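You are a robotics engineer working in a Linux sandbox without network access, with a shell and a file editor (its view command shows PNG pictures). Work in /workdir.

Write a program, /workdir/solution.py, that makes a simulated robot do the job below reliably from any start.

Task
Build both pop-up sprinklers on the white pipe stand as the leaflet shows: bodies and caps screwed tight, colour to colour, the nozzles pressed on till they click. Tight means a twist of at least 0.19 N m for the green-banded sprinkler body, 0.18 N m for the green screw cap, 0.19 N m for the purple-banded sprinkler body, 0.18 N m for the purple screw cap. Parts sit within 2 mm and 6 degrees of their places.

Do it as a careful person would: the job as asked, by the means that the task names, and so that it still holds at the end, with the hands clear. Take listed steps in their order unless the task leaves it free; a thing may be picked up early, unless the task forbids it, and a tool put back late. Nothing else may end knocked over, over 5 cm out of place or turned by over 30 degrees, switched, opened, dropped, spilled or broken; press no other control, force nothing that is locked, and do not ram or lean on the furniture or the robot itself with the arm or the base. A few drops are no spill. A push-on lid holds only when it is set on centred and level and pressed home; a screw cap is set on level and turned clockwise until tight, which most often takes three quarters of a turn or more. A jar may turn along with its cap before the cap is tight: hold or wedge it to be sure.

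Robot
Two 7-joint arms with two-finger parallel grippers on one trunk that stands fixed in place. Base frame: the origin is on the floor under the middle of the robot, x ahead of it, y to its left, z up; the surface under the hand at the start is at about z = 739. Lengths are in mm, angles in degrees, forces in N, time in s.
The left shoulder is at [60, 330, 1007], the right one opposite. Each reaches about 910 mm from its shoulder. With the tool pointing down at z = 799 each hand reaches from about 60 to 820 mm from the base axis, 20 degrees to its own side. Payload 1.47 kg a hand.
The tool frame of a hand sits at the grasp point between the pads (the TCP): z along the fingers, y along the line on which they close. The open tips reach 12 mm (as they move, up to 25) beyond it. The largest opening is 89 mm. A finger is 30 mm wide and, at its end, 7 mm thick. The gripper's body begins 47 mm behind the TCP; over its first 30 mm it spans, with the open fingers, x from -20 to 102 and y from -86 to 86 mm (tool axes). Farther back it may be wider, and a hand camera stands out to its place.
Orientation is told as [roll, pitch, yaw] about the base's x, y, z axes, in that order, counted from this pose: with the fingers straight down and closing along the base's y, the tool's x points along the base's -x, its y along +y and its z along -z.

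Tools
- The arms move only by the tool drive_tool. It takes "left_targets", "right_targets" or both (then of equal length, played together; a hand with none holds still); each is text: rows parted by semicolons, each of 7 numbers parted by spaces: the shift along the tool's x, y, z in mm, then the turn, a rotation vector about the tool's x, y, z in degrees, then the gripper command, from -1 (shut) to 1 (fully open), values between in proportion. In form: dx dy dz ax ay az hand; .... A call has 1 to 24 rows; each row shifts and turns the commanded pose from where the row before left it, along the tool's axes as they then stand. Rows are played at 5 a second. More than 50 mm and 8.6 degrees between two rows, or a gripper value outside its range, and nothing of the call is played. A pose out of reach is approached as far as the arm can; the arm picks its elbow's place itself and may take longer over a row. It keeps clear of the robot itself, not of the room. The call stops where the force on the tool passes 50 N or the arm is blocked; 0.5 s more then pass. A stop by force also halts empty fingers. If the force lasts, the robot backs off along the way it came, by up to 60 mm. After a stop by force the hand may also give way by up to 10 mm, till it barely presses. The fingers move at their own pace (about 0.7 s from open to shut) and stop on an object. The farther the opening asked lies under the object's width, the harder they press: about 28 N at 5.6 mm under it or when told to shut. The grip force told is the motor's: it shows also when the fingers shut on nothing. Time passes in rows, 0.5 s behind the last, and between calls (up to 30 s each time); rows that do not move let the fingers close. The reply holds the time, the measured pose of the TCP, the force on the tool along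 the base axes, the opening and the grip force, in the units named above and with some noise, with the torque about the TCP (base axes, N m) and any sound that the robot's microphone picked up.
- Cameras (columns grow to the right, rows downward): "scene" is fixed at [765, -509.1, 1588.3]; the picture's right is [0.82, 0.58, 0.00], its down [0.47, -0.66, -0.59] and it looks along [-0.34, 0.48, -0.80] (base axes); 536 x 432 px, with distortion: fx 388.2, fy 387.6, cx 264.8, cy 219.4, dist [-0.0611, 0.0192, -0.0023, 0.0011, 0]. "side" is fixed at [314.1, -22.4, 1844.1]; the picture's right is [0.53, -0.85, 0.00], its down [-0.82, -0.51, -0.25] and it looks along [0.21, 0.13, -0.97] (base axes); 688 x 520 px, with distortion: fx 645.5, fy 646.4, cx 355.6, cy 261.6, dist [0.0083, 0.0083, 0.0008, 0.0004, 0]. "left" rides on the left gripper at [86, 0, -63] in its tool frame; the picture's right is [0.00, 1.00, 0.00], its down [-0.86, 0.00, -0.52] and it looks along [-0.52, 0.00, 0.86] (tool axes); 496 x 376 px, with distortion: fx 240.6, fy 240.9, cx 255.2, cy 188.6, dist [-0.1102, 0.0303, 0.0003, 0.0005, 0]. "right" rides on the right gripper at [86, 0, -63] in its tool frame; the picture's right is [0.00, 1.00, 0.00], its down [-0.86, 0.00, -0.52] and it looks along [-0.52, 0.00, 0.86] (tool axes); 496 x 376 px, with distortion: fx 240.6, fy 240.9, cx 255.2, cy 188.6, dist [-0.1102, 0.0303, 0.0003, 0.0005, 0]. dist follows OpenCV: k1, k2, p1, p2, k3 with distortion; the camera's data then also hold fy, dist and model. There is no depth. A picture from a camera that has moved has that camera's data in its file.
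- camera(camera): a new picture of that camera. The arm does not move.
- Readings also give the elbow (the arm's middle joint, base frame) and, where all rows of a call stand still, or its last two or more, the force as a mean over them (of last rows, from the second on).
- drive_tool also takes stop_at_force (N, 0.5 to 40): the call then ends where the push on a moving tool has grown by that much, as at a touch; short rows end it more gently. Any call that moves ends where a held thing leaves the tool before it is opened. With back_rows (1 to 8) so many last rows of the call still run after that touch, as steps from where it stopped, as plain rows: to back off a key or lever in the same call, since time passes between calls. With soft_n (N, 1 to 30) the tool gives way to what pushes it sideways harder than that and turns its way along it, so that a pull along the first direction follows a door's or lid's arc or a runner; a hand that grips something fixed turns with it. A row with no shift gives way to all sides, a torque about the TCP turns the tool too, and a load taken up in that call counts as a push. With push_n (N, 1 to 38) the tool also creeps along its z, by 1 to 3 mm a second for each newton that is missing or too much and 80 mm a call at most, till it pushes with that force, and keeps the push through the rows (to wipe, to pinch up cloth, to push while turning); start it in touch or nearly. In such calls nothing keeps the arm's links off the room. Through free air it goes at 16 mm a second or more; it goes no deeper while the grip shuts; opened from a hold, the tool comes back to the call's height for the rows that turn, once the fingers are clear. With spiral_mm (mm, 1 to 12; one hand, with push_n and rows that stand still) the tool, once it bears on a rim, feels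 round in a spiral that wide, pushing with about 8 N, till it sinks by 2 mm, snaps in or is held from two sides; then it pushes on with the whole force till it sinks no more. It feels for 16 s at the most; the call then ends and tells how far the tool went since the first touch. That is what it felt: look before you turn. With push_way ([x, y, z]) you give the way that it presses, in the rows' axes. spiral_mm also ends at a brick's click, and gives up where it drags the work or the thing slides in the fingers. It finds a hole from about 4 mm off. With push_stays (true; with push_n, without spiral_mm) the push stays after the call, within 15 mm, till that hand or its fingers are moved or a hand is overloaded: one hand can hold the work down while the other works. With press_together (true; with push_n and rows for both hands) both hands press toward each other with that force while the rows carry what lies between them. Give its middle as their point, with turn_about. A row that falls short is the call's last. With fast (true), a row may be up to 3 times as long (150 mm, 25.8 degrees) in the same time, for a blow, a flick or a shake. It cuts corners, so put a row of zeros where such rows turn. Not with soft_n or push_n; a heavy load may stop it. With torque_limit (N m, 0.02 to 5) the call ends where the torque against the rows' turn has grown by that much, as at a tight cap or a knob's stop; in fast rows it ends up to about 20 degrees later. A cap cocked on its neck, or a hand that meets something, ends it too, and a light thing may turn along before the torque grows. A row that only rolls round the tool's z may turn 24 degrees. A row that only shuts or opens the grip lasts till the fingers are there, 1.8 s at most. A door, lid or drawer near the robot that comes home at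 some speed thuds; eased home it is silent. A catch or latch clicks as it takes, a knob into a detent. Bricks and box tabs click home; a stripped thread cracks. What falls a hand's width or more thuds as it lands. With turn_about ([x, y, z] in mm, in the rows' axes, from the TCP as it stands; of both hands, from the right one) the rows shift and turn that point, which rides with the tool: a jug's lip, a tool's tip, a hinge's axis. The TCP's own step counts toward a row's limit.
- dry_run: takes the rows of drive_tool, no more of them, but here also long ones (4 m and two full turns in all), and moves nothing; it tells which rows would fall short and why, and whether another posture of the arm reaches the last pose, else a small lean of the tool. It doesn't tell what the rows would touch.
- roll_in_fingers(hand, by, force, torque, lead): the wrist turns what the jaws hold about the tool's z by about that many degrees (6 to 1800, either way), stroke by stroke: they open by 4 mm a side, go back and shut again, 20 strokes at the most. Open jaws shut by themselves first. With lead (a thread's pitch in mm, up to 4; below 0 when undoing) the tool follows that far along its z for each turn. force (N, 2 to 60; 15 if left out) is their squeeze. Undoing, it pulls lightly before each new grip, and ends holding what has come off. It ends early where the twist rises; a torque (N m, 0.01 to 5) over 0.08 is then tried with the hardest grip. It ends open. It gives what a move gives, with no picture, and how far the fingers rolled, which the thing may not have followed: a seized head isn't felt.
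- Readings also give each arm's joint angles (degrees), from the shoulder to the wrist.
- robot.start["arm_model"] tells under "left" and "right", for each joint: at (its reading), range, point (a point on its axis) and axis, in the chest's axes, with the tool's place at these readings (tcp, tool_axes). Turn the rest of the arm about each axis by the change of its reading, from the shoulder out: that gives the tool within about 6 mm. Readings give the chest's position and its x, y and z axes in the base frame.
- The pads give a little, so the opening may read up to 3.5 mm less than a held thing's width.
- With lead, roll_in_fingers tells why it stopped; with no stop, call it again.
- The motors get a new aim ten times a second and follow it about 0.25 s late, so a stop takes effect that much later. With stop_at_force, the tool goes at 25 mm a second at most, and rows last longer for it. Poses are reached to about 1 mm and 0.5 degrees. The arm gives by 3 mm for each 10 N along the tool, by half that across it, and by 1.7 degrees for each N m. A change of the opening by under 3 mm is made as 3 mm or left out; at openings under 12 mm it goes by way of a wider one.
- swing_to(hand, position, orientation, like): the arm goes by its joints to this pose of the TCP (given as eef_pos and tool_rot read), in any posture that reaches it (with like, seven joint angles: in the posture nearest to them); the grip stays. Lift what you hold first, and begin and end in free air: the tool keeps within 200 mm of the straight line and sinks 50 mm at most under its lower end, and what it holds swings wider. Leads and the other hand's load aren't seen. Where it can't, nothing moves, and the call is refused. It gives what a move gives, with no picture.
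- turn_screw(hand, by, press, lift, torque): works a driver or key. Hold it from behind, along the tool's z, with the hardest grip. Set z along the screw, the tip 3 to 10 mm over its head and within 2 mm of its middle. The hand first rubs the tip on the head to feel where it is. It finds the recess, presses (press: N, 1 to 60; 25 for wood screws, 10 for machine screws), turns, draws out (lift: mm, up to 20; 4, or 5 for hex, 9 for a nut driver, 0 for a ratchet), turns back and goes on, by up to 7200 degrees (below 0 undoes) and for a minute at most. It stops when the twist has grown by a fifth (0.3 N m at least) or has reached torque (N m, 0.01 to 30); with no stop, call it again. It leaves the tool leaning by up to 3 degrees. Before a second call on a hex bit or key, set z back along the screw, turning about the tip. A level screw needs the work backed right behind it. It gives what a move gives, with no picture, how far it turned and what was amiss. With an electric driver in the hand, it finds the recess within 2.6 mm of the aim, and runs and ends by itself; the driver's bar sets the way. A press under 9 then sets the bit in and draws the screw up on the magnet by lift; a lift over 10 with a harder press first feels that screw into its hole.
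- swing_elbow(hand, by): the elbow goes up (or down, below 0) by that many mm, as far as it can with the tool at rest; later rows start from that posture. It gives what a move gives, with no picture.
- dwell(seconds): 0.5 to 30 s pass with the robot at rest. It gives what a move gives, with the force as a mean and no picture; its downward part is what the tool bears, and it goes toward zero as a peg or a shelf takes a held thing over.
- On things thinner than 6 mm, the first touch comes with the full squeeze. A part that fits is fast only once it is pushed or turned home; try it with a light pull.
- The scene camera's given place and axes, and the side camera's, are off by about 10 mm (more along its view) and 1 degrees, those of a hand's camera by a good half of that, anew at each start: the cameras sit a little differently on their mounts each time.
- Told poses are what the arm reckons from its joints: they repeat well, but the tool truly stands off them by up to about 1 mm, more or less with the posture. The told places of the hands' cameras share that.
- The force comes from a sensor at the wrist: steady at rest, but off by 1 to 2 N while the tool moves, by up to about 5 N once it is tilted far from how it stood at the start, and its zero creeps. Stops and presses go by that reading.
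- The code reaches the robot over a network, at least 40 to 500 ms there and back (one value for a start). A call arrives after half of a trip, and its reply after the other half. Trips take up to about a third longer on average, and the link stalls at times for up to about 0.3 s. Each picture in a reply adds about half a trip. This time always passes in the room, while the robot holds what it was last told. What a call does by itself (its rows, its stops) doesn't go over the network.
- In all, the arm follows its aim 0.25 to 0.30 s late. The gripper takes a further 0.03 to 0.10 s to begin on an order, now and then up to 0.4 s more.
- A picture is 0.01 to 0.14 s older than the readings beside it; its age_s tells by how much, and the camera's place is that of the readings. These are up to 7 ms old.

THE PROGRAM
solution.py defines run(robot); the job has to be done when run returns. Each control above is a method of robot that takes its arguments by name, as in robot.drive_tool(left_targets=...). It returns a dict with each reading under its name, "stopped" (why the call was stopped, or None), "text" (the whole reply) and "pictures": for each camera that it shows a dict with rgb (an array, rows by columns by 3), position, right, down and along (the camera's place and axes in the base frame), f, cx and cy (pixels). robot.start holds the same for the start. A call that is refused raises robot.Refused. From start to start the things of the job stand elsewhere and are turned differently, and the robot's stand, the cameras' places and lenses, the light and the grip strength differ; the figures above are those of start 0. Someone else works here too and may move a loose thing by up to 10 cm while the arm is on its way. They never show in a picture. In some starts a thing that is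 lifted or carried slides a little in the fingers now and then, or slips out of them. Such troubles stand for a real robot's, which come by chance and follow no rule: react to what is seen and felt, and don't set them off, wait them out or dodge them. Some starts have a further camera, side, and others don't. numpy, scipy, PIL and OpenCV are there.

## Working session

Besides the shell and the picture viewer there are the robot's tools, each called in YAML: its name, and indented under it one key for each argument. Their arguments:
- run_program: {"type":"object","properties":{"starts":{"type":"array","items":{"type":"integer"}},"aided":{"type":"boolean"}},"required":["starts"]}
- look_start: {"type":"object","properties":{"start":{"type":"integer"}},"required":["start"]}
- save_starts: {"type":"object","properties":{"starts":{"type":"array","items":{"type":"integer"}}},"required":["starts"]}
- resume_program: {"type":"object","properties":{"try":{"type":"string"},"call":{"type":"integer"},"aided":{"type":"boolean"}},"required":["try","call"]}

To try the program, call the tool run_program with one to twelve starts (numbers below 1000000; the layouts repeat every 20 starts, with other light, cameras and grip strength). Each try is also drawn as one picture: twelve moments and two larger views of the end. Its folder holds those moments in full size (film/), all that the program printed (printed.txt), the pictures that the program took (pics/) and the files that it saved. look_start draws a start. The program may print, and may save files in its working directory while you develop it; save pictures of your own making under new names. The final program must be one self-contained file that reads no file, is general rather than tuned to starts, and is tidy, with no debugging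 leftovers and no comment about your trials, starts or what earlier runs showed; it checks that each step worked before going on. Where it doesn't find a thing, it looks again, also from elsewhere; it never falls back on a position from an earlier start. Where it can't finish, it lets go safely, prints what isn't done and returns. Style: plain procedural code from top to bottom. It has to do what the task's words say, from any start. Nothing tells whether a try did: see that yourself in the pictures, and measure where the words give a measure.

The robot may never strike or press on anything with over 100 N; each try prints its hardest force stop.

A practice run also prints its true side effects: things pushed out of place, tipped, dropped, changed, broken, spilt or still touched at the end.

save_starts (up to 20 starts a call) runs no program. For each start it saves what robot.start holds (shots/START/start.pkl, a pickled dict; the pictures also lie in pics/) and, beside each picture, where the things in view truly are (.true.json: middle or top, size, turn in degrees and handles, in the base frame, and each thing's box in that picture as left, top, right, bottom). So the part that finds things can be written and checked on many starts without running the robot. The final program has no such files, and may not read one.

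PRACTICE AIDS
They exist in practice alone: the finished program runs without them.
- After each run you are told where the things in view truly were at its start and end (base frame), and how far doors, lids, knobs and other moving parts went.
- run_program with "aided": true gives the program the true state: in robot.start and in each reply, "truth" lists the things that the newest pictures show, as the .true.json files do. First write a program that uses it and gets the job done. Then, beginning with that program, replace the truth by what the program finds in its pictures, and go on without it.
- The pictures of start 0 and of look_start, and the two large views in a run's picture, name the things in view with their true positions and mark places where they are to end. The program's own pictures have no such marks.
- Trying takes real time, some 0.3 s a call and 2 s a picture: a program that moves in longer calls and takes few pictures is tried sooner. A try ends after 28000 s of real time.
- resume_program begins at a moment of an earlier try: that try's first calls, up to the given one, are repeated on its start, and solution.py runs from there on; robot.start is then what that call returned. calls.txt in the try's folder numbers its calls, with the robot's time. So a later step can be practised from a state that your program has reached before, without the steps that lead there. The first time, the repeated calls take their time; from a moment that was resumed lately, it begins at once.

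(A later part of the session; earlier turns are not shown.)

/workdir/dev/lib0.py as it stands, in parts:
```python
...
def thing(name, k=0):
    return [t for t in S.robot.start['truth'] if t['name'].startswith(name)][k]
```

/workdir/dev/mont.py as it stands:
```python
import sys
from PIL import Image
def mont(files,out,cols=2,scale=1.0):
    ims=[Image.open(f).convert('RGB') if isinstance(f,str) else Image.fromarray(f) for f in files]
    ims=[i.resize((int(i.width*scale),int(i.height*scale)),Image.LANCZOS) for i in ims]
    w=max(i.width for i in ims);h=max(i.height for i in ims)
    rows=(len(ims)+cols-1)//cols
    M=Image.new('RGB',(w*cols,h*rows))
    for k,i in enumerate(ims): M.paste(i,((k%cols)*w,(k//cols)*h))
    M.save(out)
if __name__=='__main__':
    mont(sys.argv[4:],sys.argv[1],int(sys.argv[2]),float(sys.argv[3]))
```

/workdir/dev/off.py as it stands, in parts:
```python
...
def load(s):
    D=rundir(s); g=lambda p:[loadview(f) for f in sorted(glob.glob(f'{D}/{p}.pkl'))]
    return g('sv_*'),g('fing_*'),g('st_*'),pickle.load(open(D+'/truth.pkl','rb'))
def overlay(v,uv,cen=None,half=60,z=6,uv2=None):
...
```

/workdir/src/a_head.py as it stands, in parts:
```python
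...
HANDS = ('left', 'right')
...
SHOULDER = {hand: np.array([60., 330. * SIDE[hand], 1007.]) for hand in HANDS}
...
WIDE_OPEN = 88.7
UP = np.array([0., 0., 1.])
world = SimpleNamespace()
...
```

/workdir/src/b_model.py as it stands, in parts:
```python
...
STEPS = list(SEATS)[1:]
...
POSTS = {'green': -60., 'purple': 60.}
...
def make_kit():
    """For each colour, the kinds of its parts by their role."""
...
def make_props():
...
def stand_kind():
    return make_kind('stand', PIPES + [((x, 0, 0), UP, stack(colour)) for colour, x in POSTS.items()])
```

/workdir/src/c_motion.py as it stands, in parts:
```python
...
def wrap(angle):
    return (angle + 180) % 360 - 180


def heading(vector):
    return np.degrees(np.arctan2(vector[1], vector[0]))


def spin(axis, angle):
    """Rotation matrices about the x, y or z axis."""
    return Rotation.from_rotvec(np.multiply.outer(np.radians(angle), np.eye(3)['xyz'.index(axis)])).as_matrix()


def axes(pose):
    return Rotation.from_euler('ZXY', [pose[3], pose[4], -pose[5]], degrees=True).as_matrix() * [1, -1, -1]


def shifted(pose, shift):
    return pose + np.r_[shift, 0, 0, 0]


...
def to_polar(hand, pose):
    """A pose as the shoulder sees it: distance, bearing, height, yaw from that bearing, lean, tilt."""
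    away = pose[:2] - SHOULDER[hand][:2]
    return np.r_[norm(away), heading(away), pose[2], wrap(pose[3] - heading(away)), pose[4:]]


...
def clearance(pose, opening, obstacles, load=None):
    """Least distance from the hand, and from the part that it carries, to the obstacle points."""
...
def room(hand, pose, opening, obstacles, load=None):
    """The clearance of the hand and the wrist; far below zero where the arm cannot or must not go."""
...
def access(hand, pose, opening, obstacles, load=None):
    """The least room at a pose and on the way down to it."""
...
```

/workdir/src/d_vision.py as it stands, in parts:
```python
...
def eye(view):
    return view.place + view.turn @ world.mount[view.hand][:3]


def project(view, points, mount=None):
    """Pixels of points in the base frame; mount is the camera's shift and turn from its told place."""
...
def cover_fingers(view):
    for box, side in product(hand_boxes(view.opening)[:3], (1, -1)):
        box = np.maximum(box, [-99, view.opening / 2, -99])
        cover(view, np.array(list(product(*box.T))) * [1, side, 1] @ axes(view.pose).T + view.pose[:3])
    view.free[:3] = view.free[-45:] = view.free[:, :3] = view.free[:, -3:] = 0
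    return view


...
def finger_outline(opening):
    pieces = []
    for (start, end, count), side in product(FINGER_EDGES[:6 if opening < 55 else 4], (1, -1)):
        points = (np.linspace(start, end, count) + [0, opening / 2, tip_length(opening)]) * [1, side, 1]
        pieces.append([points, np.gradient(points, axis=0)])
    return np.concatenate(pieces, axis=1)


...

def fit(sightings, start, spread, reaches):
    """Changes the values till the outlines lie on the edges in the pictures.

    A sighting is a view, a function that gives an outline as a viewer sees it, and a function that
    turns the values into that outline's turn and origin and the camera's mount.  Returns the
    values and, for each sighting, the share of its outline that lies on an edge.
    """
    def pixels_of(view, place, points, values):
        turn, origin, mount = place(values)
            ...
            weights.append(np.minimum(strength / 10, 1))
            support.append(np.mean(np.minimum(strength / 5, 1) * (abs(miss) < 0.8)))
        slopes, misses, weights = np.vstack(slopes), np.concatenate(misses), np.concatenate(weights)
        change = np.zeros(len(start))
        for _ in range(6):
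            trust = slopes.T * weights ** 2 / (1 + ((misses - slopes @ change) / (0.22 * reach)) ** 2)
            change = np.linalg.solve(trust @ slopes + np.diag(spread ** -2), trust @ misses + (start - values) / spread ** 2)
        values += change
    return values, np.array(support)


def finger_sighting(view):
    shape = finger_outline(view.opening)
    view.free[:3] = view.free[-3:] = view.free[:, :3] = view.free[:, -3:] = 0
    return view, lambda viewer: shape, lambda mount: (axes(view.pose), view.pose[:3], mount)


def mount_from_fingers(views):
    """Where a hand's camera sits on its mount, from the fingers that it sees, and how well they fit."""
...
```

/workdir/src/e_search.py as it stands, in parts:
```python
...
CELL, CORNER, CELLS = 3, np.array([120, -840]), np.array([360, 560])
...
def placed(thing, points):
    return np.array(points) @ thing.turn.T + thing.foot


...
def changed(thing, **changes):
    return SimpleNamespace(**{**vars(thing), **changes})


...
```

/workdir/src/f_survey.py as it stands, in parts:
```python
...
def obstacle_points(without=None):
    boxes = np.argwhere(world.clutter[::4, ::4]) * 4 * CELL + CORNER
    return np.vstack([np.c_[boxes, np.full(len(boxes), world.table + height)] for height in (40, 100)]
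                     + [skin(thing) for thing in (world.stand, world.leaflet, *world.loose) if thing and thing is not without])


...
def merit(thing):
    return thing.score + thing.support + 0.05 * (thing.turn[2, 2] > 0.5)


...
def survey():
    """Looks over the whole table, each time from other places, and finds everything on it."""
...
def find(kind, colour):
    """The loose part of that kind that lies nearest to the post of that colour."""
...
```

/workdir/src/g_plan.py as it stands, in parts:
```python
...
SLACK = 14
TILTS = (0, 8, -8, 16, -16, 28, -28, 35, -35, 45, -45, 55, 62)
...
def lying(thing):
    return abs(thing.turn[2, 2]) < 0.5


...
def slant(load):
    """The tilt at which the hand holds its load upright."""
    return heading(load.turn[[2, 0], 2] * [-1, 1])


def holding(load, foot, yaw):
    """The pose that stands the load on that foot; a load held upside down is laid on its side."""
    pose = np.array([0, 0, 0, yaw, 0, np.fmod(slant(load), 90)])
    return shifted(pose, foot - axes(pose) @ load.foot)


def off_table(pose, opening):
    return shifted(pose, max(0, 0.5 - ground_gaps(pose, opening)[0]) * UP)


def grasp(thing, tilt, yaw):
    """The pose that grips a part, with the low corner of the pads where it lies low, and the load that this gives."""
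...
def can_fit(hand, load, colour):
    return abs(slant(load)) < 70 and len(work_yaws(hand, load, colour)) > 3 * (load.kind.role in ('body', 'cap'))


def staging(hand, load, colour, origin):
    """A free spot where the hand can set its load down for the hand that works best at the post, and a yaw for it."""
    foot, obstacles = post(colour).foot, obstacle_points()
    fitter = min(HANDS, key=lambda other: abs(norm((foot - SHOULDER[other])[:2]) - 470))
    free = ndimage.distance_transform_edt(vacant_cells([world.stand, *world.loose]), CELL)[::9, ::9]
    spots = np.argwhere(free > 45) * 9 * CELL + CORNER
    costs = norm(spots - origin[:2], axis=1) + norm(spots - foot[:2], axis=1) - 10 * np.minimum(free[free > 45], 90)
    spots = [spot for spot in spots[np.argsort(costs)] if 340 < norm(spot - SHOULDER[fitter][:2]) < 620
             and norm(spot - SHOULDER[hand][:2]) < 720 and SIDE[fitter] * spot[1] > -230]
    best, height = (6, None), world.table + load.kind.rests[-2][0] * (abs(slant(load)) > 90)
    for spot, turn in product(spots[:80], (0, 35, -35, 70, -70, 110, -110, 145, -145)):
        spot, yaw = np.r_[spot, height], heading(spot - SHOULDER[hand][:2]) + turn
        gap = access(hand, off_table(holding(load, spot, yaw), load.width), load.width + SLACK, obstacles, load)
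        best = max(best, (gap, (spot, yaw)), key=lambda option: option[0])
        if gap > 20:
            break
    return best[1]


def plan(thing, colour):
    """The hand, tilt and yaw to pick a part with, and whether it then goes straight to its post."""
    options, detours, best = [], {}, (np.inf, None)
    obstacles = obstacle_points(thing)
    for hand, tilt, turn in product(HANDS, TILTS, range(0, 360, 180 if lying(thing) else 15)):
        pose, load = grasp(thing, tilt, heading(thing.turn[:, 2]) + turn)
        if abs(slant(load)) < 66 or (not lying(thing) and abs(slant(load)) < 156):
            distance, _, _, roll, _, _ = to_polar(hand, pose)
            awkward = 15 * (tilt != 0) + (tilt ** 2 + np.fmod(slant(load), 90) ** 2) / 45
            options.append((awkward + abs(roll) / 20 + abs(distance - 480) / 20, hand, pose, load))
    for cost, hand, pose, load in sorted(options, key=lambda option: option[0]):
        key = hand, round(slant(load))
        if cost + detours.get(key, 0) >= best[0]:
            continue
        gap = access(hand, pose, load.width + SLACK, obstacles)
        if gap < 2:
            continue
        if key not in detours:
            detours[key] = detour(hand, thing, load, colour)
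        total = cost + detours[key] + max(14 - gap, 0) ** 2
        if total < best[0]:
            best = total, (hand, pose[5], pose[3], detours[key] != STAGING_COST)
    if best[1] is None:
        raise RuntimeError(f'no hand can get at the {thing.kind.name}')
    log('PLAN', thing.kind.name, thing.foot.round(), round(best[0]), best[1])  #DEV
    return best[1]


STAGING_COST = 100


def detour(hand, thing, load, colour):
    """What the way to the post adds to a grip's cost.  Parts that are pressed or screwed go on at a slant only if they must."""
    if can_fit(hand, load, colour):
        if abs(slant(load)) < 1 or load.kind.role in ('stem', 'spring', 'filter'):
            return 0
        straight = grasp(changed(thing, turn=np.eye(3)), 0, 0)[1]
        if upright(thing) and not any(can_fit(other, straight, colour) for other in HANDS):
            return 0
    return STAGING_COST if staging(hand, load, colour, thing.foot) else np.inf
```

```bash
    grip(hand, load.width + SLACK)
    drive(hand, [holding(load, foot, start[3] + turn) for turn in np.linspace(0, back, int(back / 8.3) + 2)])
    move(hand, holding(load, foot, yaw))
    settle(hand, holding(load, foot, yaw), 0.6)
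    grip(hand, 0)
    world.load = load
    check_hold()


def screw(hand, yaws, floor):
    """Turns the load clockwise, stroke by stroke, till it stops on the floor, and then tightens it."""
    for _ in range(50):
        left = (hand_pose(hand)[3] - yaws[-1] + 20) % 360 - 20
        if left < 10:
            regrip(hand, yaws[0])
            bear(hand, 5)
            continue
        if comply(hand, 5, -min(left, 41), torque_limit=0.12) or twist(hand) > 0.12:
            for _ in range(15):
                if twist(hand) > 0.3:
                    break
                comply(hand, 6, -1.5)
            log('  tight', round(twist(hand), 2), round(carried().foot[2] - floor, 1))  #DEV
            if twist(hand) > 0.24:
                return
    raise RuntimeError(f'the {world.load.kind.name} does not get tight')


def press(hand, floor, limit, turn=0):
    """Pushes the load down ever harder till it clicks or is at the floor."""
    for push in np.r_[np.arange(4, limit, 2), [limit] * 4]:
        if world.clicked or carried().foot[2] < floor:
            break
        comply(hand, push + 2, turn)


def tamp(hand, top, yaw, limit):
    """Presses with the shut finger tips on a part's top till it clicks; tells how high that top then is."""
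    pose = np.r_[top + (tip_length(0) + 10) * UP, yaw, 0, 0]
    grip(hand, 0)
    move(hand, pose)
    tare(hand)
    settle(hand, pose, 0.7)
    move(hand, shifted(pose, -20 * UP), 3, stop_at_force=4)
    for _ in range(30):
        force = felt(hand)[0]
        if world.clicked or force[2] > limit:
            break
        nudge(hand, np.r_[0.15 * force[:2], -1.5])
    height = hand_pose(hand)[2] - tip_length(0)
    log('  tamp', force.round(1), round(height - top[2], 1), world.clicked)  #DEV
    nudge(hand, 45 * UP, 8)
    return height


def take_aim(hand, colour, yaw):
    """Brings the load over a post; tells where the post's axis is, and where the stem on it stands."""
    mouth = stack_height(colour) * UP
    views = inspect(hand, post(colour).foot + mouth, yaw)
    before = world.stand.foot  #DEV
    world.stand = refined(world.stand, views, reaches=(6, 4, 3, 2, 1.5))
    log('  stand', (world.stand.foot - before).round(1), round(world.stand.support, 2))  #DEV
    travel(hand, holding(world.load, post(colour).foot + mouth + 15 * UP - 25 * spin('z', yaw)[:, 0], yaw))
    views.append(look(hand))
    axis = top = refined(post(colour, ('post', 'body', 'cap')), views, (3, 3, 0.02, 0.01, 0.01, 0.01))
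    if 'stem' in world.fitted[colour]:
        top = refined(changed(post(colour, ['stem', 'filter']), foot=axis.foot), views, (3, 3, 0.02, 0.01, 0.01, 0.01))
    log('  aim', (axis.foot - post(colour).foot).round(2), round(axis.support, 2), (top.foot - axis.foot).round(2), round(top.support, 2))  #DEV
    move(hand, holding(world.load, top.foot + mouth + 15 * UP, yaw))
    tare(hand)
    move(hand, holding(world.load, top.foot + mouth + 6 * UP, yaw), 3, stop_at_force=4)
    return axis.foot, top.foot


def deliver(colour):
    """Takes the load to its post and fits it."""
    hand, kind, yaws = world.load.hand, world.load.kind, work_yaws(world.load.hand, world.load, colour)
    if not yaws:
        raise Retry(f'the {kind.name} has to be gripped anew')
    yaw = yaws[0 if kind.role in ('body', 'cap') else len(yaws) // 2]
    axis, top = take_aim(hand, colour, yaw)
    mouth, floor = world.table + stack_height(colour), world.table + seat(colour, kind.role)
    rim = world.table + seat(colour, 'body') + world.kit[colour]['body'].length
    world.clicked = False
    if kind.role == 'body':
        sink(hand, thread(hand, axis, mouth, 3.8), floor, 4)
        screw(hand, yaws, floor)
    elif kind.role == 'stem':
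        sink(hand, thread(hand, axis, mouth, 4), floor - 3, 2.5, 3)
    elif kind.role == 'spring':
        sink(hand, thread(hand, top, mouth, 10), floor, 2.5, 3)
    elif kind.role == 'seal':
        thread(hand, top, mouth, 3)
        sink(hand, axis, floor, 4, 2)
        press(hand, floor - 1, 20, -4)
    elif kind.role == 'cap':
        sink(hand, axis, rim + 5, 4, 3)
        sink(hand, axis, floor, 4)
        screw(hand, yaws, floor)
    elif kind.role == 'filter':
        sink(hand, thread(hand, top, mouth, 5), floor, 2.5)
    else:
        sink(hand, top, floor, 4)
        press(hand, floor - 1.5, 22)
    log('  FITTED', kind.name, (carried().foot - [*axis[:2], floor]).round(1), felt(hand)[0].round(1), world.clicked)  #DEV
    bear(hand, 0)
    foot = carried().foot
    world.fitted[colour].append(kind.role)
    world.stand.kind = stand_kind()
    let_go(hand, world.table + stack_height(colour) + 8)
    if kind.role == 'nozzle' and not world.clicked:
        tamp(hand, np.r_[foot[:2], floor + kind.length + 6], yaw, 42)
    views = inspect(hand, axis + stack_height(colour) * UP, hand_pose(hand)[3])
    if kind.role != 'spring':
        part = refined(changed(post(colour, [kind.role]), foot=np.r_[foot[:2], world.table]), views, (3, 3, 3, 0.01, 0.01, 0.01))
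        log('  CHECK', (part.foot - [*foot[:2], world.table]).round(2), round(part.support, 2), round(float(likeness(part, views)), 2))  #DEV


def fit_part(colour, role):
    """Fetches a part and fits it, by way of a free spot on the table where it first needs another grip."""
    for _ in range(12):
        try:
            if role in world.fitted[colour]:
                return
            if world.load:
                set_down(colour)
            thing = find(world.kit[colour][role], colour)
            hand, tilt, yaw, direct = plan(thing, colour)
            pick(hand, thing, tilt, yaw)
            if direct:
                deliver(colour)
        except Retry as reason:
            print(f'Trying again: {reason}.')
            log('RETRY', reason)  #DEV
    raise RuntimeError(f'the {colour} {role} could not be fitted')


def run(robot):
    vars(world).update(robot=robot, readings=dict(robot.start), kit=make_kit(), props=make_props(), table=740., tone={},
                       opening=dict.fromkeys(HANDS, WIDE_OPEN), mount=dict.fromkeys(HANDS, np.zeros(6)),
                       fitted={colour: ['post'] for colour in POSTS}, stand=None, leaflet=None, loose=[],
                       clutter=np.zeros(CELLS, bool), load=None, clicked=False, doubt=True, surveys=0)
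    dev_start()  #DEV
    try:
        for hand in HANDS:
            swing(hand, PARKED[hand])
        for hand in HANDS:
            calibrate(hand)
        for role, colour in product(STEPS, POSTS):
            fit_part(colour, role)
        print('Both sprinklers are built.')
    except RuntimeError as reason:
        print(f'Stopped: {reason}.')
        log('STOPPED', reason)  #DEV
    for hand in HANDS:
        park(hand)
E
sed -i 's/turn=spin(.z., yaw) @ spin(.y., rest\[1\]), score=score))/turn=spin('"'z'"', yaw) @ spin('"'y'"', rest[1]), rest=rest, score=score))/' src/e_search.py; grep -n "rest=rest" src/e_search.py
cat > src/z_dev.py <<'E'


import pickle, time
np.set_printoptions(suppress=True, linewidth=200, legacy='1.25')
dev = SimpleNamespace(truth={}, n=0, aim=np.zeros(3), t0=time.time())
def log(*a): print(f"[{world.readings['time_s']:.0f} p{dev.n}]", *a, file=open('log.txt', 'a'))
def dev_note(T):
    for t in T or []:
        old = dev.truth.setdefault(t['name'], [])
        two = t['name'] in ('wiper seal', 'nozzle filter', 'wooden parts holder')
        near = [o for o in old if norm(np.subtract(o['centre'], t['centre'])) < 3 and abs(o['tilt'] - t['tilt']) < 3] if 'tilt' in t else []
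        if world.load and all(x in t['name'] for x in world.load.kind.name.split()):
            c = carried(); d = t['centre'] - placed(c, c.kind.length / 2 * UP)
            if norm(d) < 40:
                tilt = np.degrees(np.arccos(c.turn[2, 2]))
                if norm(d) > 2.2 or abs(tilt - t['tilt']) > 1.6: log('  TRUTH load off', (d @ axes(hand_pose(c.hand))).round(1), 'tilt', t['tilt'], round(tilt, 1))
                continue
        if not near:
            if len(old) > two: log('  TRUTH', t['name'], t['centre'], t.get('yaw'), t.get('tilt'), t.get('foot_top_z'))
            old.append(t)
def dev_start(): dev_note(world.robot.start.get('truth'))
def dev_view(hand, reply):
    dev.n += 1; dev_note(reply.get('truth'))
    d = lambda t: t and dict(name=t.kind.name, **{k: v for k, v in vars(t).items() if k != 'kind'})
    pic = dict(reply['pictures'][hand]); pic['rgb'] = cv2.imencode('.png', pic['rgb'])[1]
    pickle.dump(dict(hand=hand, pic=pic, truth=reply.get('truth'), last={k: v for k, v in world.readings.items() if k not in ('pictures', 'truth')},
                     mount=world.mount, table=world.table, tone=world.tone, fitted=world.fitted, load=d(world.load), stand=d(world.stand), leaflet=d(world.leaflet),
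                     loose=[d(t) for t in world.loose], rim=getattr(world, 'rim', None), clutter=np.packbits(world.clutter), top=np.packbits(getattr(world, 'top', world.clutter))), open(f'v{dev.n:03d}.pkl', 'wb'))
def dev_drive(hand, reply, options):
    more = [l for l in reply['text'].split('\n') if not l.startswith(('left', 'right', 'chest', 'time_s', 'stopped', 'truth'))]
    if more or reply['stopped']: log('  >>', (reply['stopped'] or '')[:200], str(more)[:200], options, opening_of(hand))
def dev_found(tag, thing):
    c = placed(thing, getattr(thing.kind, 'length', 0) / 2 * UP)
    e = min([norm((c - t['centre'])[:2]) for n, T in dev.truth.items() if all(x in n for x in thing.kind.name.split()) for t in T], default=-1)
    log('  ', tag, thing.kind.name, c.round(), thing.rest[1], 'score', round(float(thing.score), 2), round(thing.support, 2), 'err', round(e, 1), 'BAD' if e > 4 else '')
def dev_step(hand, aim):
    if aim is not None: dev.aim = aim
    print(f"[{world.readings['time_s']:.0f}]", world.load.kind.name, (carried().foot - [*dev.aim[:2], world.table]).round(1), hand_pose(hand)[3:].round(1), felt(hand)[0].round(1), felt(hand)[1].round(2), opening_of(hand), file=open('steps.txt', 'a'))
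E
cat > build.sh <<'E'
#!/bin/bash
cd /workdir
if [ "$1" = final ]; then cat src/[a-y]_*.py | grep -v '#DEV' > solution.py; else cat src/[a-z]_*.py $1 > solution.py; fi
python3 -c "import solution" && wc -l solution.py
E
chmod +x build.sh; ./build.sh; python3 -m pyflakes solution.py 2>&1 | head
```

```text
90:                                     turn=spin('z', yaw) @ spin('y', rest[1]), rest=rest, score=score))
1421 solution.py
python3.13: No module named pyflakes
```

```bash
cd /workdir && wc -l src/* && cat > dev/t14.py <<'E'
exec(open('/workdir/dev/off.py').read())
def dev_found(tag,t):
    c = placed(t, getattr(t.kind, 'length', 0) / 2 * UP)
    e = min([norm((c - u['centre'])[:2]) for u in T if all(x in u['name'] for x in t.kind.name.split())], default=-1)
    if e>4 or merit(t)<1.1: print('  ',t.kind.name,round(t.score,2),round(t.support,2),round(e,1))
travel=grip=lambda *a:None
for s in map(int,sys.argv[1:]):
    sv,fg,st,T=load(s)
    vars(world).update(kit=make_kit(), props=make_props(), table=740., tone={},
                       opening=dict.fromkeys(HANDS, WIDE_OPEN), mount=dict.fromkeys(HANDS, np.zeros(6)),
                       fitted={colour: ['post'] for colour in POSTS}, stand=None, leaflet=None, loose=[],
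                       clutter=np.zeros(CELLS, bool), load=None, clicked=False, doubt=True, surveys=0)
    for i,h in enumerate(HANDS): world.mount[h]=mount_from_fingers([sv[6*i],fg[i]])[0]
    it=iter(sv); look=lambda h:cover_fingers(next(it))
    print('START',s,T[0]['foot_top_z'][0]); survey()
    for role,colour in product(STEPS,POSTS):
        t0=time.time(); th=find(world.kit[colour][role],colour); _log=log; log=lambda *a:None
        p=plan(th,colour); log=_log
        pose,ld=grasp(th,*p[1:3]); gap=access(p[0],pose,ld.width+SLACK,obstacle_points(th))
        world.loose=[o for o in world.loose if o is not th]
        if p[1] or not p[3] or gap<14: print('  ',th.kind.name,th.foot.round(),p[0],p[1],round(p[2]),'gap',round(gap),'direct' if p[3] else staging(p[0],ld,colour,th.foot),round(time.time()-t0,1))
        world.fitted[colour].append(role); world.stand.kind=stand_kind()
E
python3 dev/t14.py 42 43 45 52 56
```

```text
   31 src/a_head.py
  142 src/b_model.py
  276 src/c_motion.py
  193 src/d_vision.py
  136 src/e_search.py
  159 src/f_survey.py
  138 src/g_plan.py
  308 src/h_work.py
   38 src/z_dev.py
 1421 total
START 42 739.0
table 739.0 stand [621.2 199.2 738.6] 0.37 0.74
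   green body [727. 474. 757.] left 45.0 324 gap 40 (array([660.  , 456.  , 739.04]), np.float64(81.85977912094798)) 3.8
   purple body [524.  23. 758.] right 35.0 66 gap 20 (array([552.  ,  -3.  , 739.04]), np.float64(103.60936929833667)) 0.3
   tall stem [683. -45. 739.] left 8.0 327 gap 40 direct 0.2
   seal [ 654. -140.  739.] right 0.0 14 gap 36 (array([579.  ,  -3.  , 739.04]), np.float64(32.213298550813256)) 7.6
   filter [362. 504. 739.] left 16.0 11 gap 6 direct 1.3
   red nozzle [ 600. -171.  739.] right 0.0 377 gap 40 (array([579.  ,  -3.  , 739.04]), np.float64(32.213298550813256)) 7.8
START 43 749.0
   green body 0.38 0.65 1.8
table 749.9 stand [575.9  -4.4 750. ] 0.18 0.72
   green body [414. 129. 769.] left 45.0 264 gap 26 (array([660.  , 267.  , 749.86]), np.float64(64.00590705089152)) 3.3Traceback (most recent call last):
  File "/workdir/dev/t14.py", line 18, in <module>
    p=plan(th,colour); log=_log
  File "/workdir/src/g_plan.py", line 122, in plan
    raise RuntimeError(f'no hand can get at the {thing.kind.name}')
RuntimeError: no hand can get at the purple body
```

```bash
cd /workdir && cat > dev/t15.py <<'E'
src=open('/workdir/dev/t14.py').read().split("    for role,colour in product")[0]
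exec(src)
th=find(world.kit['purple']['body'],'purple'); print(th.foot,th.turn[:,2],[(t.kind.name,t.foot.round()) for t in world.loose if norm(t.foot-th.foot)<250],world.leaflet.foot)
O=obstacle_points(th)
for hand,tilt,turn in product(HANDS,TILTS,(0,180)):
    pose,ld=grasp(th,tilt,heading(th.turn[:,2])+turn)
    if abs(slant(ld))<66 or tilt in(0,28): print(hand,tilt,round(slant(ld)),to_polar(hand,pose).round(),round(clearance(pose,50,O)),round(room(hand,pose,50,O)),round(access(hand,pose,50,O)))
E
python3 dev/t15.py 43
```

```text
START 43 749.0
   green body 0.38 0.65 1.8
table 749.9 stand [575.9  -4.4 750. ] 0.18 0.72
[ 587.34 -354.93  768.93] [ 0.79  0.62 -0.  ] [('purple body', array([ 587., -355.,  769.])), ('red nozzle', array([ 415., -231.,  750.])), ('holder', array([ 472., -388.,  750.])), ('tall spring', array([ 456., -413.,  762.])), ('filter', array([ 506., -215.,  750.]))] [825.23 -60.81 749.97]
left 0 90 [870. -46. 788.  84.   0.   0.] 40 -99 -99
left 0 -90 [870. -46. 788. -96.   0.   0.] 40 -99 -99
left 28 118 [869. -46. 785.  84.   0.  28.] 40 -99 -99
left 28 -62 [871. -45. 785. -97.   0.  28.] 40 -99 -99
left -28 62 [871. -45. 785.  83.   0. -28.] 20 -99 -99
left 35 -55 [871. -45. 784. -97.   0.  35.] 40 -99 -99
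left -35 55 [871. -45. 784.  83.   0. -35.] 11 -99 -99
left 45 -45 [871. -45. 782. -97.   0.  45.] 23 -99 -99
left -45 45 [871. -45. 782.  83.   0. -45.] -7 -99 -99
left 55 -35 [871. -45. 780. -97.   0.  55.] -7 -99 -99
left 62 -28 [872. -45. 778. -97.   0.  62.] -24 -99 -99
right 0 90 [608.   3. 788.  34.   0.   0.] 40 40 40
right 0 -90 [ 608.    3.  788. -146.    0.    0.] 40 40 40
right 28 118 [600.   3. 785.  35.   0.  28.] 40 40 40
right 28 -62 [ 615.    4.  785. -146.    0.   28.] 40 -99 -99
right -28 62 [615.   4. 785.  34.   0. -28.] 20 -99 -99
right 35 -55 [ 617.    4.  784. -146.    0.   35.] 40 -99 -99
right -35 55 [617.   4. 784.  34.   0. -35.] 11 -99 -99
right 45 -45 [ 619.    4.  782. -146.    0.   45.] 23 -99 -99
right -45 45 [619.   4. 782.  34.   0. -45.] -7 -99 -99
right 55 -35 [ 620.    4.  780. -146.    0.   55.] -7 -99 -99
right 62 -28 [ 621.    4.  778. -146.    0.   62.] -24 -99 -99
```

```bash
cd /workdir && cat > dev/ed.py <<'E'
def sub(f,a,b):
    f='/workdir/src/'+f if '/' not in f else f
    s=open(f).read(); assert s.count(a)==1,(f,a,s.count(a)); open(f,'w').write(s.replace(a,b))
def between(f,a,b,new):
    f='/workdir/src/'+f if '/' not in f else f
    s=open(f).read(); i=s.index(a); j=s.index(b,i+1) if b else len(s); open(f,'w').write(s[:i]+new+s[j:])
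E
python3 - <<'E'
exec(open('/workdir/dev/ed.py').read())
f='g_plan.py'
between(f,'def holding','def off_table','''def can_stand(load):
    return abs(slant(load)) < 70


def holding(load, foot, yaw):
    """The pose that stands the load on that foot; a load that the hand cannot stand up is laid on its side."""
    pose = np.array([0, 0, 0, yaw, 0, slant(load) - (0 if can_stand(load) else np.copysign(90, slant(load)))])
    return shifted(pose, foot - axes(pose) @ load.foot)


''')
sub(f,"return abs(slant(load)) < 70 and len","return can_stand(load) and len")
sub(f,"load.kind.rests[-2][0] * (abs(slant(load)) > 90)","(0 if can_stand(load) else load.kind.rests[-2][0])")
sub(f,"""        gap = access(hand, off_table(holding(load, spot, yaw), load.width), load.width + SLACK, obstacles, load)
        best = max(best, (gap, (spot, yaw)), key=lambda option: option[0])
        if gap > 20:
""","""        pose = off_table(holding(load, spot, yaw), load.width)
        if can_stand(load) or abs(wrap(heading(axes(pose) @ load.turn[:, 2]) - heading(SHOULDER[fitter] - spot))) < 50:
            best = max(best, (access(hand, pose, load.width + SLACK, obstacles, load), (spot, yaw)), key=lambda option: option[0])
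        if best[0] > 20:
""")
sub(f,"""        if abs(slant(load)) < 66 or (not lying(thing) and abs(slant(load)) < 156):
""","""        if abs(slant(load)) < 156:
""")
sub(f,"np.fmod(slant(load), 90) ** 2","holding(load, thing.foot, 0)[5] ** 2")
sub(f,"detours[key] != STAGING_COST","detours[key] == 0")
sub(f,"STAGING_COST = 100\n\n\n","")
sub(f,"    return STAGING_COST if staging(hand, load, colour, thing.foot) else np.inf\n","""    if not staging(hand, load, colour, thing.foot):
        return np.inf
    return 100 if can_stand(load) else 350
""")
E
(python3 dev/t14.py 43 45 52 56 > /tmp/o1 2>&1 &  python3 dev/t14.py 46 47 48 49 55 > /tmp/o2 2>&1; wait); cat /tmp/o1 /tmp/o2 | sed 's/np.float64//; s/array//' | cut -c1-150
```

```text
START 43 749.0
   green body 0.38 0.65 1.8
table 749.9 stand [575.9  -4.4 750. ] 0.18 0.72
   green body [414. 129. 769.] left 45.0 264 gap 26 (([660.  , 267.  , 749.86]), (64.00590705089152)) 4.2
   purple body [ 587. -355.  769.] right 0.0 38 gap 40 (([ 633.  , -246.  ,  768.26]), (-136.66002393427647)) 2.3
   short stem [899. 318. 750.] left 35.0 -4 gap 40 direct 0.2
   tall stem [734. -66. 750.] right 8.0 19 gap 40 direct 0.2
   green cap [802. 431. 750.] left 16.0 4 gap 40 (([660.  , 267.  , 749.86]), (-5.99409294910847)) 5.2
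START 45 737.0
   green body 0.38 0.71 1.7
table 737.5 stand [614.1 -31.4 737.5] 0.44 0.72
   green body [599. 253. 756.] left 45.0 244 gap 40 (([498.  ,  -3.  , 737.49]), (-107.24478289265944)) 2.6
   purple body [ 775. -132.  756.] right 45.0 69 gap 34 (([498.  ,  -3.  , 737.49]), (106.74411128478326)) 0.7
   short stem [739.   1. 737.] right 16.0 24 gap 22 direct 0.2
   tall stem [ 546. -252.  738.] right 8.0 16 gap 40 direct 0.2
   short spring [747. 173. 796.] left 55.0 -11 gap 40 (([ 417.  , -219.  ,  748.69]), (53.034871162251164)) 3.3
   tall spring [ 483. -453.  749.] right -8.0 -9 gap 40 direct 0.2
   filter [ 489. -347.  738.] right 0.0 85 gap 7 direct 1.0
   filter [525. 160. 744.] left 0.0 -41 gap 14 (([498.  , -30.  , 744.19]), (105.58260575653108)) 3.2
START 52 740.0
   purple body 0.4 0.6 4.2
   green body 0.43 0.56 0.9
   purple cap 0.48 0.33 8.8
   red nozzle 0.76 0.56 4.1
   seal 0.49 0.72 4.7
   holder 0.58 0.62 701.0
   short spring 0.47 0.61 1.4
   filter 0.54 0.69 4.7
table 739.5 stand [579.1  73.8 739.6] 0.32 0.55
   green body [431. 360. 758.] left -35.0 15 gap 13 (([633.  , 294.  , 739.51]), (66.4049903389909)) 0.4
   purple body [ 804. -240.  758.] right 45.0 54 gap 33 (([498.  ,  -3.  , 757.91]), (146.74411128478326)) 0.2
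   tall stem [ 565. -252.  740.] right 8.0 6 gap 40 direct 0.2
   short spring [315. 261. 799.] left -45.0 341 gap 26 (([390.  , 240.  , 750.71]), (-160.25511870305778)) 3.5
   tall spring [ 505. -294.  752.] right -8.0 370 gap 40 direct 0.2
Traceback (most recent call last):
  File "/workdir/dev/t14.py", line 17, in <module>
    t0=time.time(); th=find(world.kit[colour][role],colour); _log=log; log=lambda *a:None
                       ~~~~^^^^^^^^^^^^^^^^^^^^^^^^^^^^^^^^
  File "/workdir/src/f_survey.py", line 115, in find
    survey()
    ~~~~~~^^
  File "/workdir/src/f_survey.py", line 78, in survey
    views.append(look(hand))
                 ~~~~^^^^^^
  File "/workdir/dev/t14.py", line 14, in <lambda>
    it=iter(sv); look=lambda h:cover_fingers(next(it))
                                             ~~~~^^^^
StopIteration
START 46 749.0
   green body 0.41 0.66 1.2
   holder 0.67 0.67 751.1
table 748.3 stand [474.  206.8 747.7] 0.27 0.72
   green body [475. 453. 766.] left -16.0 335 gap 5 (([552.  , 429.  , 766.69]), (-23.62289782695907)) 2.0
   purple body [ 418. -186.  766.] right -35.0 -4 gap 13 (([471.  ,  78.  , 748.29]), (44.790126288432454)) 4.4
   short stem [263. 313. 748.] left -8.0 398 gap 40 direct 0.3
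   seal [ 384. -394.  748.] right 0.0 -19 gap 40 (([498.  ,  51.  , 748.29]), (41.01880134357837)) 3.7
   filter [ 348. -289.  748.] right -8.0 364 gap 40 direct 0.2
   yellow nozzle [240. 433. 748.] left -16.0 23 gap 21 (([471.  , 321.  , 748.29]), (-1.2544516226815356)) 5.8
START 47 748.0
   holder 0.66 0.73 709.1
table 747.2 stand [546.4   4.4 747.2] 0.22 0.67
   green body [468. 409. 765.] left -35.0 -73 gap 12 (([498.  , 375.  , 747.16]), (40.86597114172653)) 6.1
   purple body [ 260. -206.  766.] right -35.0 -10 gap 12 (([ 363.  , -165.  ,  747.16]), (98.5706985484666)) 3.6
   tall spring [ 275. -342.  760.] right -8.0 -4 gap 40 direct 0.2
START 48 736.0
   purple body 0.45 0.64 0.6
table 736.1 stand [443.3  98.7 736.2] 0.32 0.71
   green body [437. 483. 754.] left -35.0 -8 gap 13 (([444.  , 510.  , 736.06]), (60.114834886144564)) 6.2
   purple body [ 567. -384.  754.] right 45.0 277 gap 40 (([ 309.  , -111.  ,  736.06]), (41.332211944468575)) 2.0
   seal [279. 323. 736.] left -16.0 363 gap 21 (([552.  , 105.  , 736.06]), (-24.57542719655471)) 5.2
   filter [333. 196. 736.] right 0.0 38 gap 13 direct 0.2
   filter [ 281. -376.  736.] right -8.0 5 gap 40 direct 0.2
START 49 733.0
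   green body 0.39 0.69 0.2
table 733.1 stand [538.7 219.7 733.4] 0.25 0.65
   green body [541. 586. 751.] left 35.0 49 gap 39 (([552.  , 537.  , 733.13]), (-47.18196626322029)) 7.1
   purple body [661. -92. 752.] right 45.0 79 gap 40 (([498.  , -30.  , 733.13]), (104.40847225202863)) 0.9
   short spring [280. 415. 733.] left -8.0 23 gap 40 direct 0.2
   purple cap [761. -17. 734.] right 16.0 388 gap 40 (([525.  , -30.  , 733.13]), (32.82854179141253)) 7.8
START 55 740.0
table 740.4 stand [587.8 143.  740.3] 0.29 0.78
   green body [717. 306. 759.] left 0.0 19 gap 12 (([471.  , 159.  , 758.81]), (122.40983737149327)) 1.8
   purple body [ 560. -277.  759.] right 0.0 51 gap 25 (([417.  , -30.  , 758.81]), (-29.958450919485372)) 1.2
   short stem [780. 237. 740.] left 8.0 -9 gap 40 direct 0.2
   tall stem [ 409. -375.  740.] right -8.0 354 gap 40 direct 0.2
   filter [557. 483. 740.] left -28.0 89 gap 7 direct 1.3
```

```bash
cd /workdir && cat > dev/t15.py <<'E'
src=open('/workdir/dev/t14.py').read().split("    for role,colour in product")[0]
exec(src)
print(world.mount, pickle.load(open(f'/workdir/v/det{s}.pkl','rb'))[0], pickle.load(open(f'/workdir/v/det{s}.pkl','rb'))[1][:12])
print([t.foot for t in world.loose if t.kind.name=='holder'],[t['centre'] for t in T if 'holder' in t['name']])
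ims=[]
for v in (sv[6],fg[1]):
    ims.append(overlay(v,project(v,finger_outline(v.opening)[0]@axes(v.pose).T+v.pose[:3]),cen=(248,200),half=248,z=1.5))
mont(ims,'/workdir/v/a.png',2)
E
python3 dev/t15.py 52;  python3 dev/t15.py 47 | tail -2; python3 dev/t15.py 52 >/dev/null
```

```text
START 52 740.0
   purple body 0.4 0.6 4.2
   green body 0.43 0.56 0.9
   purple cap 0.48 0.33 8.8
   red nozzle 0.76 0.56 4.1
   seal 0.49 0.72 4.7
   holder 0.58 0.62 701.0
   short spring 0.47 0.61 1.4
   filter 0.54 0.69 4.7
table 739.5 stand [579.1  73.8 739.6] 0.32 0.55
{'left': array([ -1.96,   5.14, -13.48,  -0.03,  -0.09,  -0.02]), 'right': array([-5.4 ,  5.87, 11.23, -0.68, -0.1 , -0.18])} {'left': array([ -1.96,   5.11, -13.23,  -0.03,  -0.09,  -0.02]), 'right': array([-5.4 ,  5.84, 11.48, -0.68, -0.1 , -0.18])} [ -2.08   4.25 -13.17  -0.52  -0.05  -0.1   -5.89   6.64  11.    -0.15   0.1   -0.36]
[array([371.1 , 427.39, 739.12]), array([ 496.45, -263.4 ,  739.58])] [[375.0, 427.0, 759.0]]
{'left': array([-3.26, -0.71, -4.37, -0.18, -0.56, -0.11]), 'right': array([-4.01,  6.05, -2.16,  0.22,  0.37,  0.2 ])} {'left': array([-3.26, -0.74, -4.12, -0.18, -0.56, -0.11]), 'right': array([-4.01,  6.02, -1.91,  0.22,  0.37,  0.2 ])} [-3.19 -1.01 -4.23 -0.35 -0.64 -0.22 -4.2   5.97 -2.11  0.18  0.44  0.15]
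[array([380.59, 386.44, 746.57]), array([ 276.83, -315.55,  746.71])] [[380.0, 386.0, 767.0]]
```

View /workdir/v/a.png

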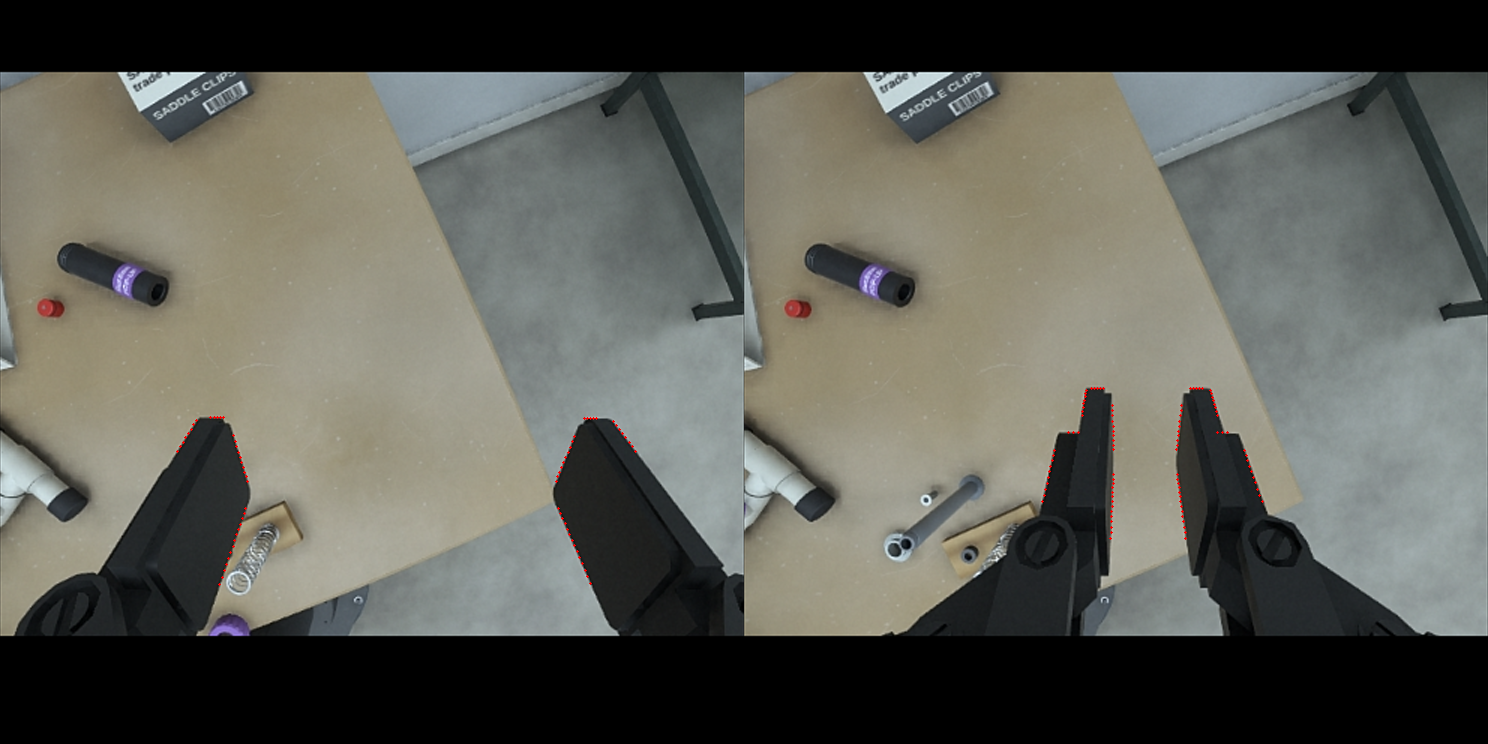

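```bash
cd /workdir && ls runs/014_start20/*.pkl runs/016_start42/*.pkl | xargs -n1 basename | tr '\n' ' '; cat > dev/t16.py <<'E'
exec(open('/workdir/dev/off.py').read())
import inspect as _i
code=open('/workdir/src/d_vision.py').read(); code=code[code.index('def fit('):code.index('def finger_sighting')].replace('def fit(','def fitH(').replace('return values, np.array(support)','return values, np.array(support), trust @ slopes + np.diag(spread ** -2)')
exec(code)
world.kit=make_kit(); world.fitted={c:['post'] for c in POSTS}
kinds=[k for c in POSTS for k in world.kit[c].values() if k.role in('cap','nozzle','stem','seal','filter')]
for s in map(int,sys.argv[1:]):
    sv,fg,st,T=load(s); world.mount={h:np.zeros(6) for h in HANDS}
    FV={h:[[v for v in sv if v.hand==h][0]]+[v for v in fg if v.hand==h] for h in HANDS}
    for h in HANDS: world.mount[h]=mount_from_fingers(FV[h])[0]
    V=[cover_fingers(changed(v,free=v.free.copy())) for v in sv+st]
    th=[]
    for t in T:
        k=[k for k in kinds if all(x in t['name'] for x in k.name.split())]
        if k and t['tilt']<2: th.append(SimpleNamespace(kind=k[0],foot=np.r_[t['centre'][:2],t['foot_top_z'][0]],turn=np.eye(3)))
        if 'stand' in t['name']:
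            R=spin('z',t['yaw']); th.append(SimpleNamespace(kind=stand_kind(),foot=np.r_[t['centre'][:2],t['foot_top_z'][0]]-R@[0,15,0],turn=R))
    def sg(v,t,i):
        j=6*HANDS.index(v.hand)
        return v,partial(outline,t.kind.rods),lambda x:(cv2.Rodrigues(np.radians([0,0,x[i+3]]))[0]@t.turn,t.foot+x[i:i+3],x[j:j+6])
    S=[sg(v,t,12+4*i) for i,t in enumerate(th) for v in V]
    m0=np.r_[world.mount['left'],world.mount['right']]
    for j in(0,6): m0[j+3]+=.035*m0[j+2]; m0[j+1]+=.035*m0[j+2]*1.7
    x,sup,H=fitH(S,np.r_[m0,np.zeros(4*len(th))],[3,3,3,1,1,1]*2+[.2,.2,.2,1]*len(th),(5,4,3,2,1.5,1.5))
    C=np.linalg.inv(H)[:12,:12]
    print(s,np.nanmean(sup).round(2),x[:6]-world.mount['left'],x[6:12]-world.mount['right'],m0[[2,8]],flush=True)
    pickle.dump((x[:12],C,world.mount,{h:[vars(v) for v in FV[h]] for h in HANDS}),open(f'/workdir/v/ba{s}.pkl','wb'))
print(np.sqrt(np.diag(C)))
E
export OMP_NUM_THREADS=1 OPENBLAS_NUM_THREADS=1; (python3 dev/t16.py 42 43 45 46 47 $(seq 20 29) > /tmp/o1 2>&1 &  python3 dev/t16.py 48 49 52 55 56 $(seq 30 39) > /tmp/o2 2>&1; wait); cat /tmp/o1 /tmp/o2
```

```text
fing_left.pkl fing_right.pkl st_left0.pkl st_left1.pkl st_left2.pkl st_right0.pkl st_right1.pkl st_right2.pkl sv_left0.pkl sv_left1.pkl sv_left2.pkl sv_left3.pkl sv_right0.pkl sv_right1.pkl sv_right2.pkl sv_right3.pkl truth.pkl fing_left.pkl fing_right.pkl st_left0.pkl st_left1.pkl st_left2.pkl st_right0.pkl st_right1.pkl st_right2.pkl sv_left0.pkl sv_left1.pkl sv_left2.pkl sv_left3.pkl sv_left4.pkl sv_left5.pkl sv_right0.pkl sv_right1.pkl sv_right2.pkl sv_right3.pkl sv_right4.pkl sv_right5.pkl truth.pkl 42 0.86 [ 0.11  0.29 -0.32  0.08 -0.07  0.08] [ 0.3   0.77 -0.74  0.15 -0.04  0.12] [ 1.37 -9.37]
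43 0.85 [-0.03 -0.05  0.27  0.21  0.02 -0.07] [-0.03 -1.16  0.97 -0.09  0.02  0.21] [ 3.9  -9.16]
45 0.84 [-0.13 -0.02  0.22 -0.06 -0.03  0.18] [-0.18 -0.24  0.65 -0.07  0.    0.11] [2.98 2.71]
46 0.83 [ 0.2  -0.31  0.04 -0.12 -0.12 -0.  ] [ 0.13 -1.24  0.15 -0.25 -0.02  0.05] [ 1.47 -4.01]
47 0.81 [ 0.55  0.04 -0.25 -0.17 -0.12 -0.1 ] [ 0.29 -0.03 -0.34 -0.05  0.01 -0.09] [-4.37 -2.16]
20 0.88 [ 0.44  0.42  0.07  0.21 -0.06 -0.11] [ 0.18  1.76  0.13  0.23 -0.01 -0.01] [11.09  5.05]
21 0.8 [ 0.52  0.44 -0.23 -0.07 -0.21  0.  ] [ 0.4  -0.22  0.07 -0.04  0.11 -0.14] [ 2.33 -6.29]
22 0.85 [-1.07 -0.02 -0.32 -0.01  0.44 -0.17] [-0.12  0.37  0.07  0.32  0.11 -0.1 ] [-6.72  1.87]
23 0.82 [-0.2  -0.36  0.1  -0.1   0.12 -0.04] [-0.24  0.59 -0.55  0.17  0.22 -0.07] [-7.04  1.34]
24 0.81 [ 0.74  0.35 -0.5   0.14 -0.19  0.02] [ 0.44  0.53 -0.08  0.31  0.11 -0.04] [17.05 -4.9 ]
25 0.81 [ 0.39 -0.56  0.69  0.04 -0.16 -0.01] [ 0.51  0.32 -0.26  0.25 -0.06 -0.1 ] [-3.66  0.19]
26 0.81 [-0.16 -0.14  0.14 -0.2   0.17  0.  ] [ 0.02 -0.88  0.49 -0.4   0.08 -0.09] [-3.2  -0.55]
27 0.84 [-0.2   0.44  0.19  0.45  0.14 -0.02] [-0.32  0.33 -0.1  -0.01  0.23 -0.14] [-10.48   5.76]
28 0.84 [ 0.42 -0.27  0.06  0.02 -0.11  0.14] [ 0.15  0.4   0.01  0.19  0.08 -0.05] [ 0.73 -7.59]
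29 0.84 [ 0.46 -0.31  0.19  0.01 -0.06  0.04] [ 0.43 -0.41  0.4   0.04 -0.1  -0.09] [2.56 1.37]
[0.04 0.06 0.07 0.01 0.01 0.01 0.04 0.06 0.07 0.01 0.01 0.01]
48 0.83 [ 0.13  0.81 -0.67  0.2   0.01  0.03] [ 0.11 -0.49  0.08 -0.18  0.07 -0.04] [11.65  2.73]
49 0.85 [ 0.16 -0.07 -0.12 -0.11 -0.05  0.07] [-0.75  0.08  0.5   0.02  0.26 -0.05] [-2.   -7.49]
52 0.8 [ 0.29 -0.16 -0.24 -0.33  0.01 -0.09] [-0.07 -0.2   0.74  0.44  0.16 -0.08] [-13.48  11.23]
55 0.86 [ 0.22  0.07  0.12 -0.02 -0.05  0.07] [-0.1   0.3  -0.34  0.12  0.05 -0.  ] [-12.44   6.84]
56 0.84 [ 0.19  0.05 -0.04  0.05 -0.02 -0.07] [-0.13 -0.23  0.74  0.1   0.13 -0.16] [2.47 3.52]
30 0.83 [ 0.27  0.37  0.51 -0.07 -0.12  0.02] [-0.53 -0.78  0.55 -0.29  0.28 -0.14] [1.15 6.27]
31 0.81 [-0.32  0.68 -0.42  0.46  0.16  0.01] [ 0.49  0.56 -0.5   0.25 -0.04  0.07] [-4.42 -6.37]
32 0.86 [ 0.41 -0.31  0.74  0.13 -0.12 -0.01] [ 0.32 -0.43  0.42  0.    0.02 -0.14] [ 3.74 -0.94]
33 0.81 [ 1.39  3.24 -1.06 -0.05 -0.22 -0.01] [ 1.11  0.76 -1.    0.25 -0.18 -0.01] [14.86 -5.96]
34 0.8 [ 0.78 -0.5  -0.34 -0.08 -0.25  0.  ] [ 0.59  0.72 -0.65  0.4  -0.17  0.02] [4.35 2.4 ]
35 0.77 [ 0.28  1.54 -1.01  0.6   0.02 -0.1 ] [-0.64  0.47 -1.   -0.05  0.18 -0.13] [4.22 8.89]
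36 0.83 [ 0.21 -0.46  0.25 -0.31  0.01  0.13] [-0.08  0.44  0.24  0.09  0.08 -0.04] [ -2.65 -10.72]
37 0.79 [-0.23  0.   -0.41 -0.06  0.02  0.09] [-0.38 -1.25  0.32 -0.8   0.26 -0.  ] [ 0.86 -2.42]
38 0.85 [ 0.53 -0.66  0.2  -0.34 -0.17  0.03] [-0.28 -0.15 -0.01  0.06  0.18 -0.08] [-7.17  3.14]
39 0.79 [ 0.56  1.13 -2.07  0.32 -0.04  0.33] [-0.01 -0.2   0.52  0.    0.06 -0.08] [-0.49 -1.94]
[0.06 0.08 0.08 0.01 0.01 0.01 0.04 0.07 0.07 0.01 0.01 0.01]
```

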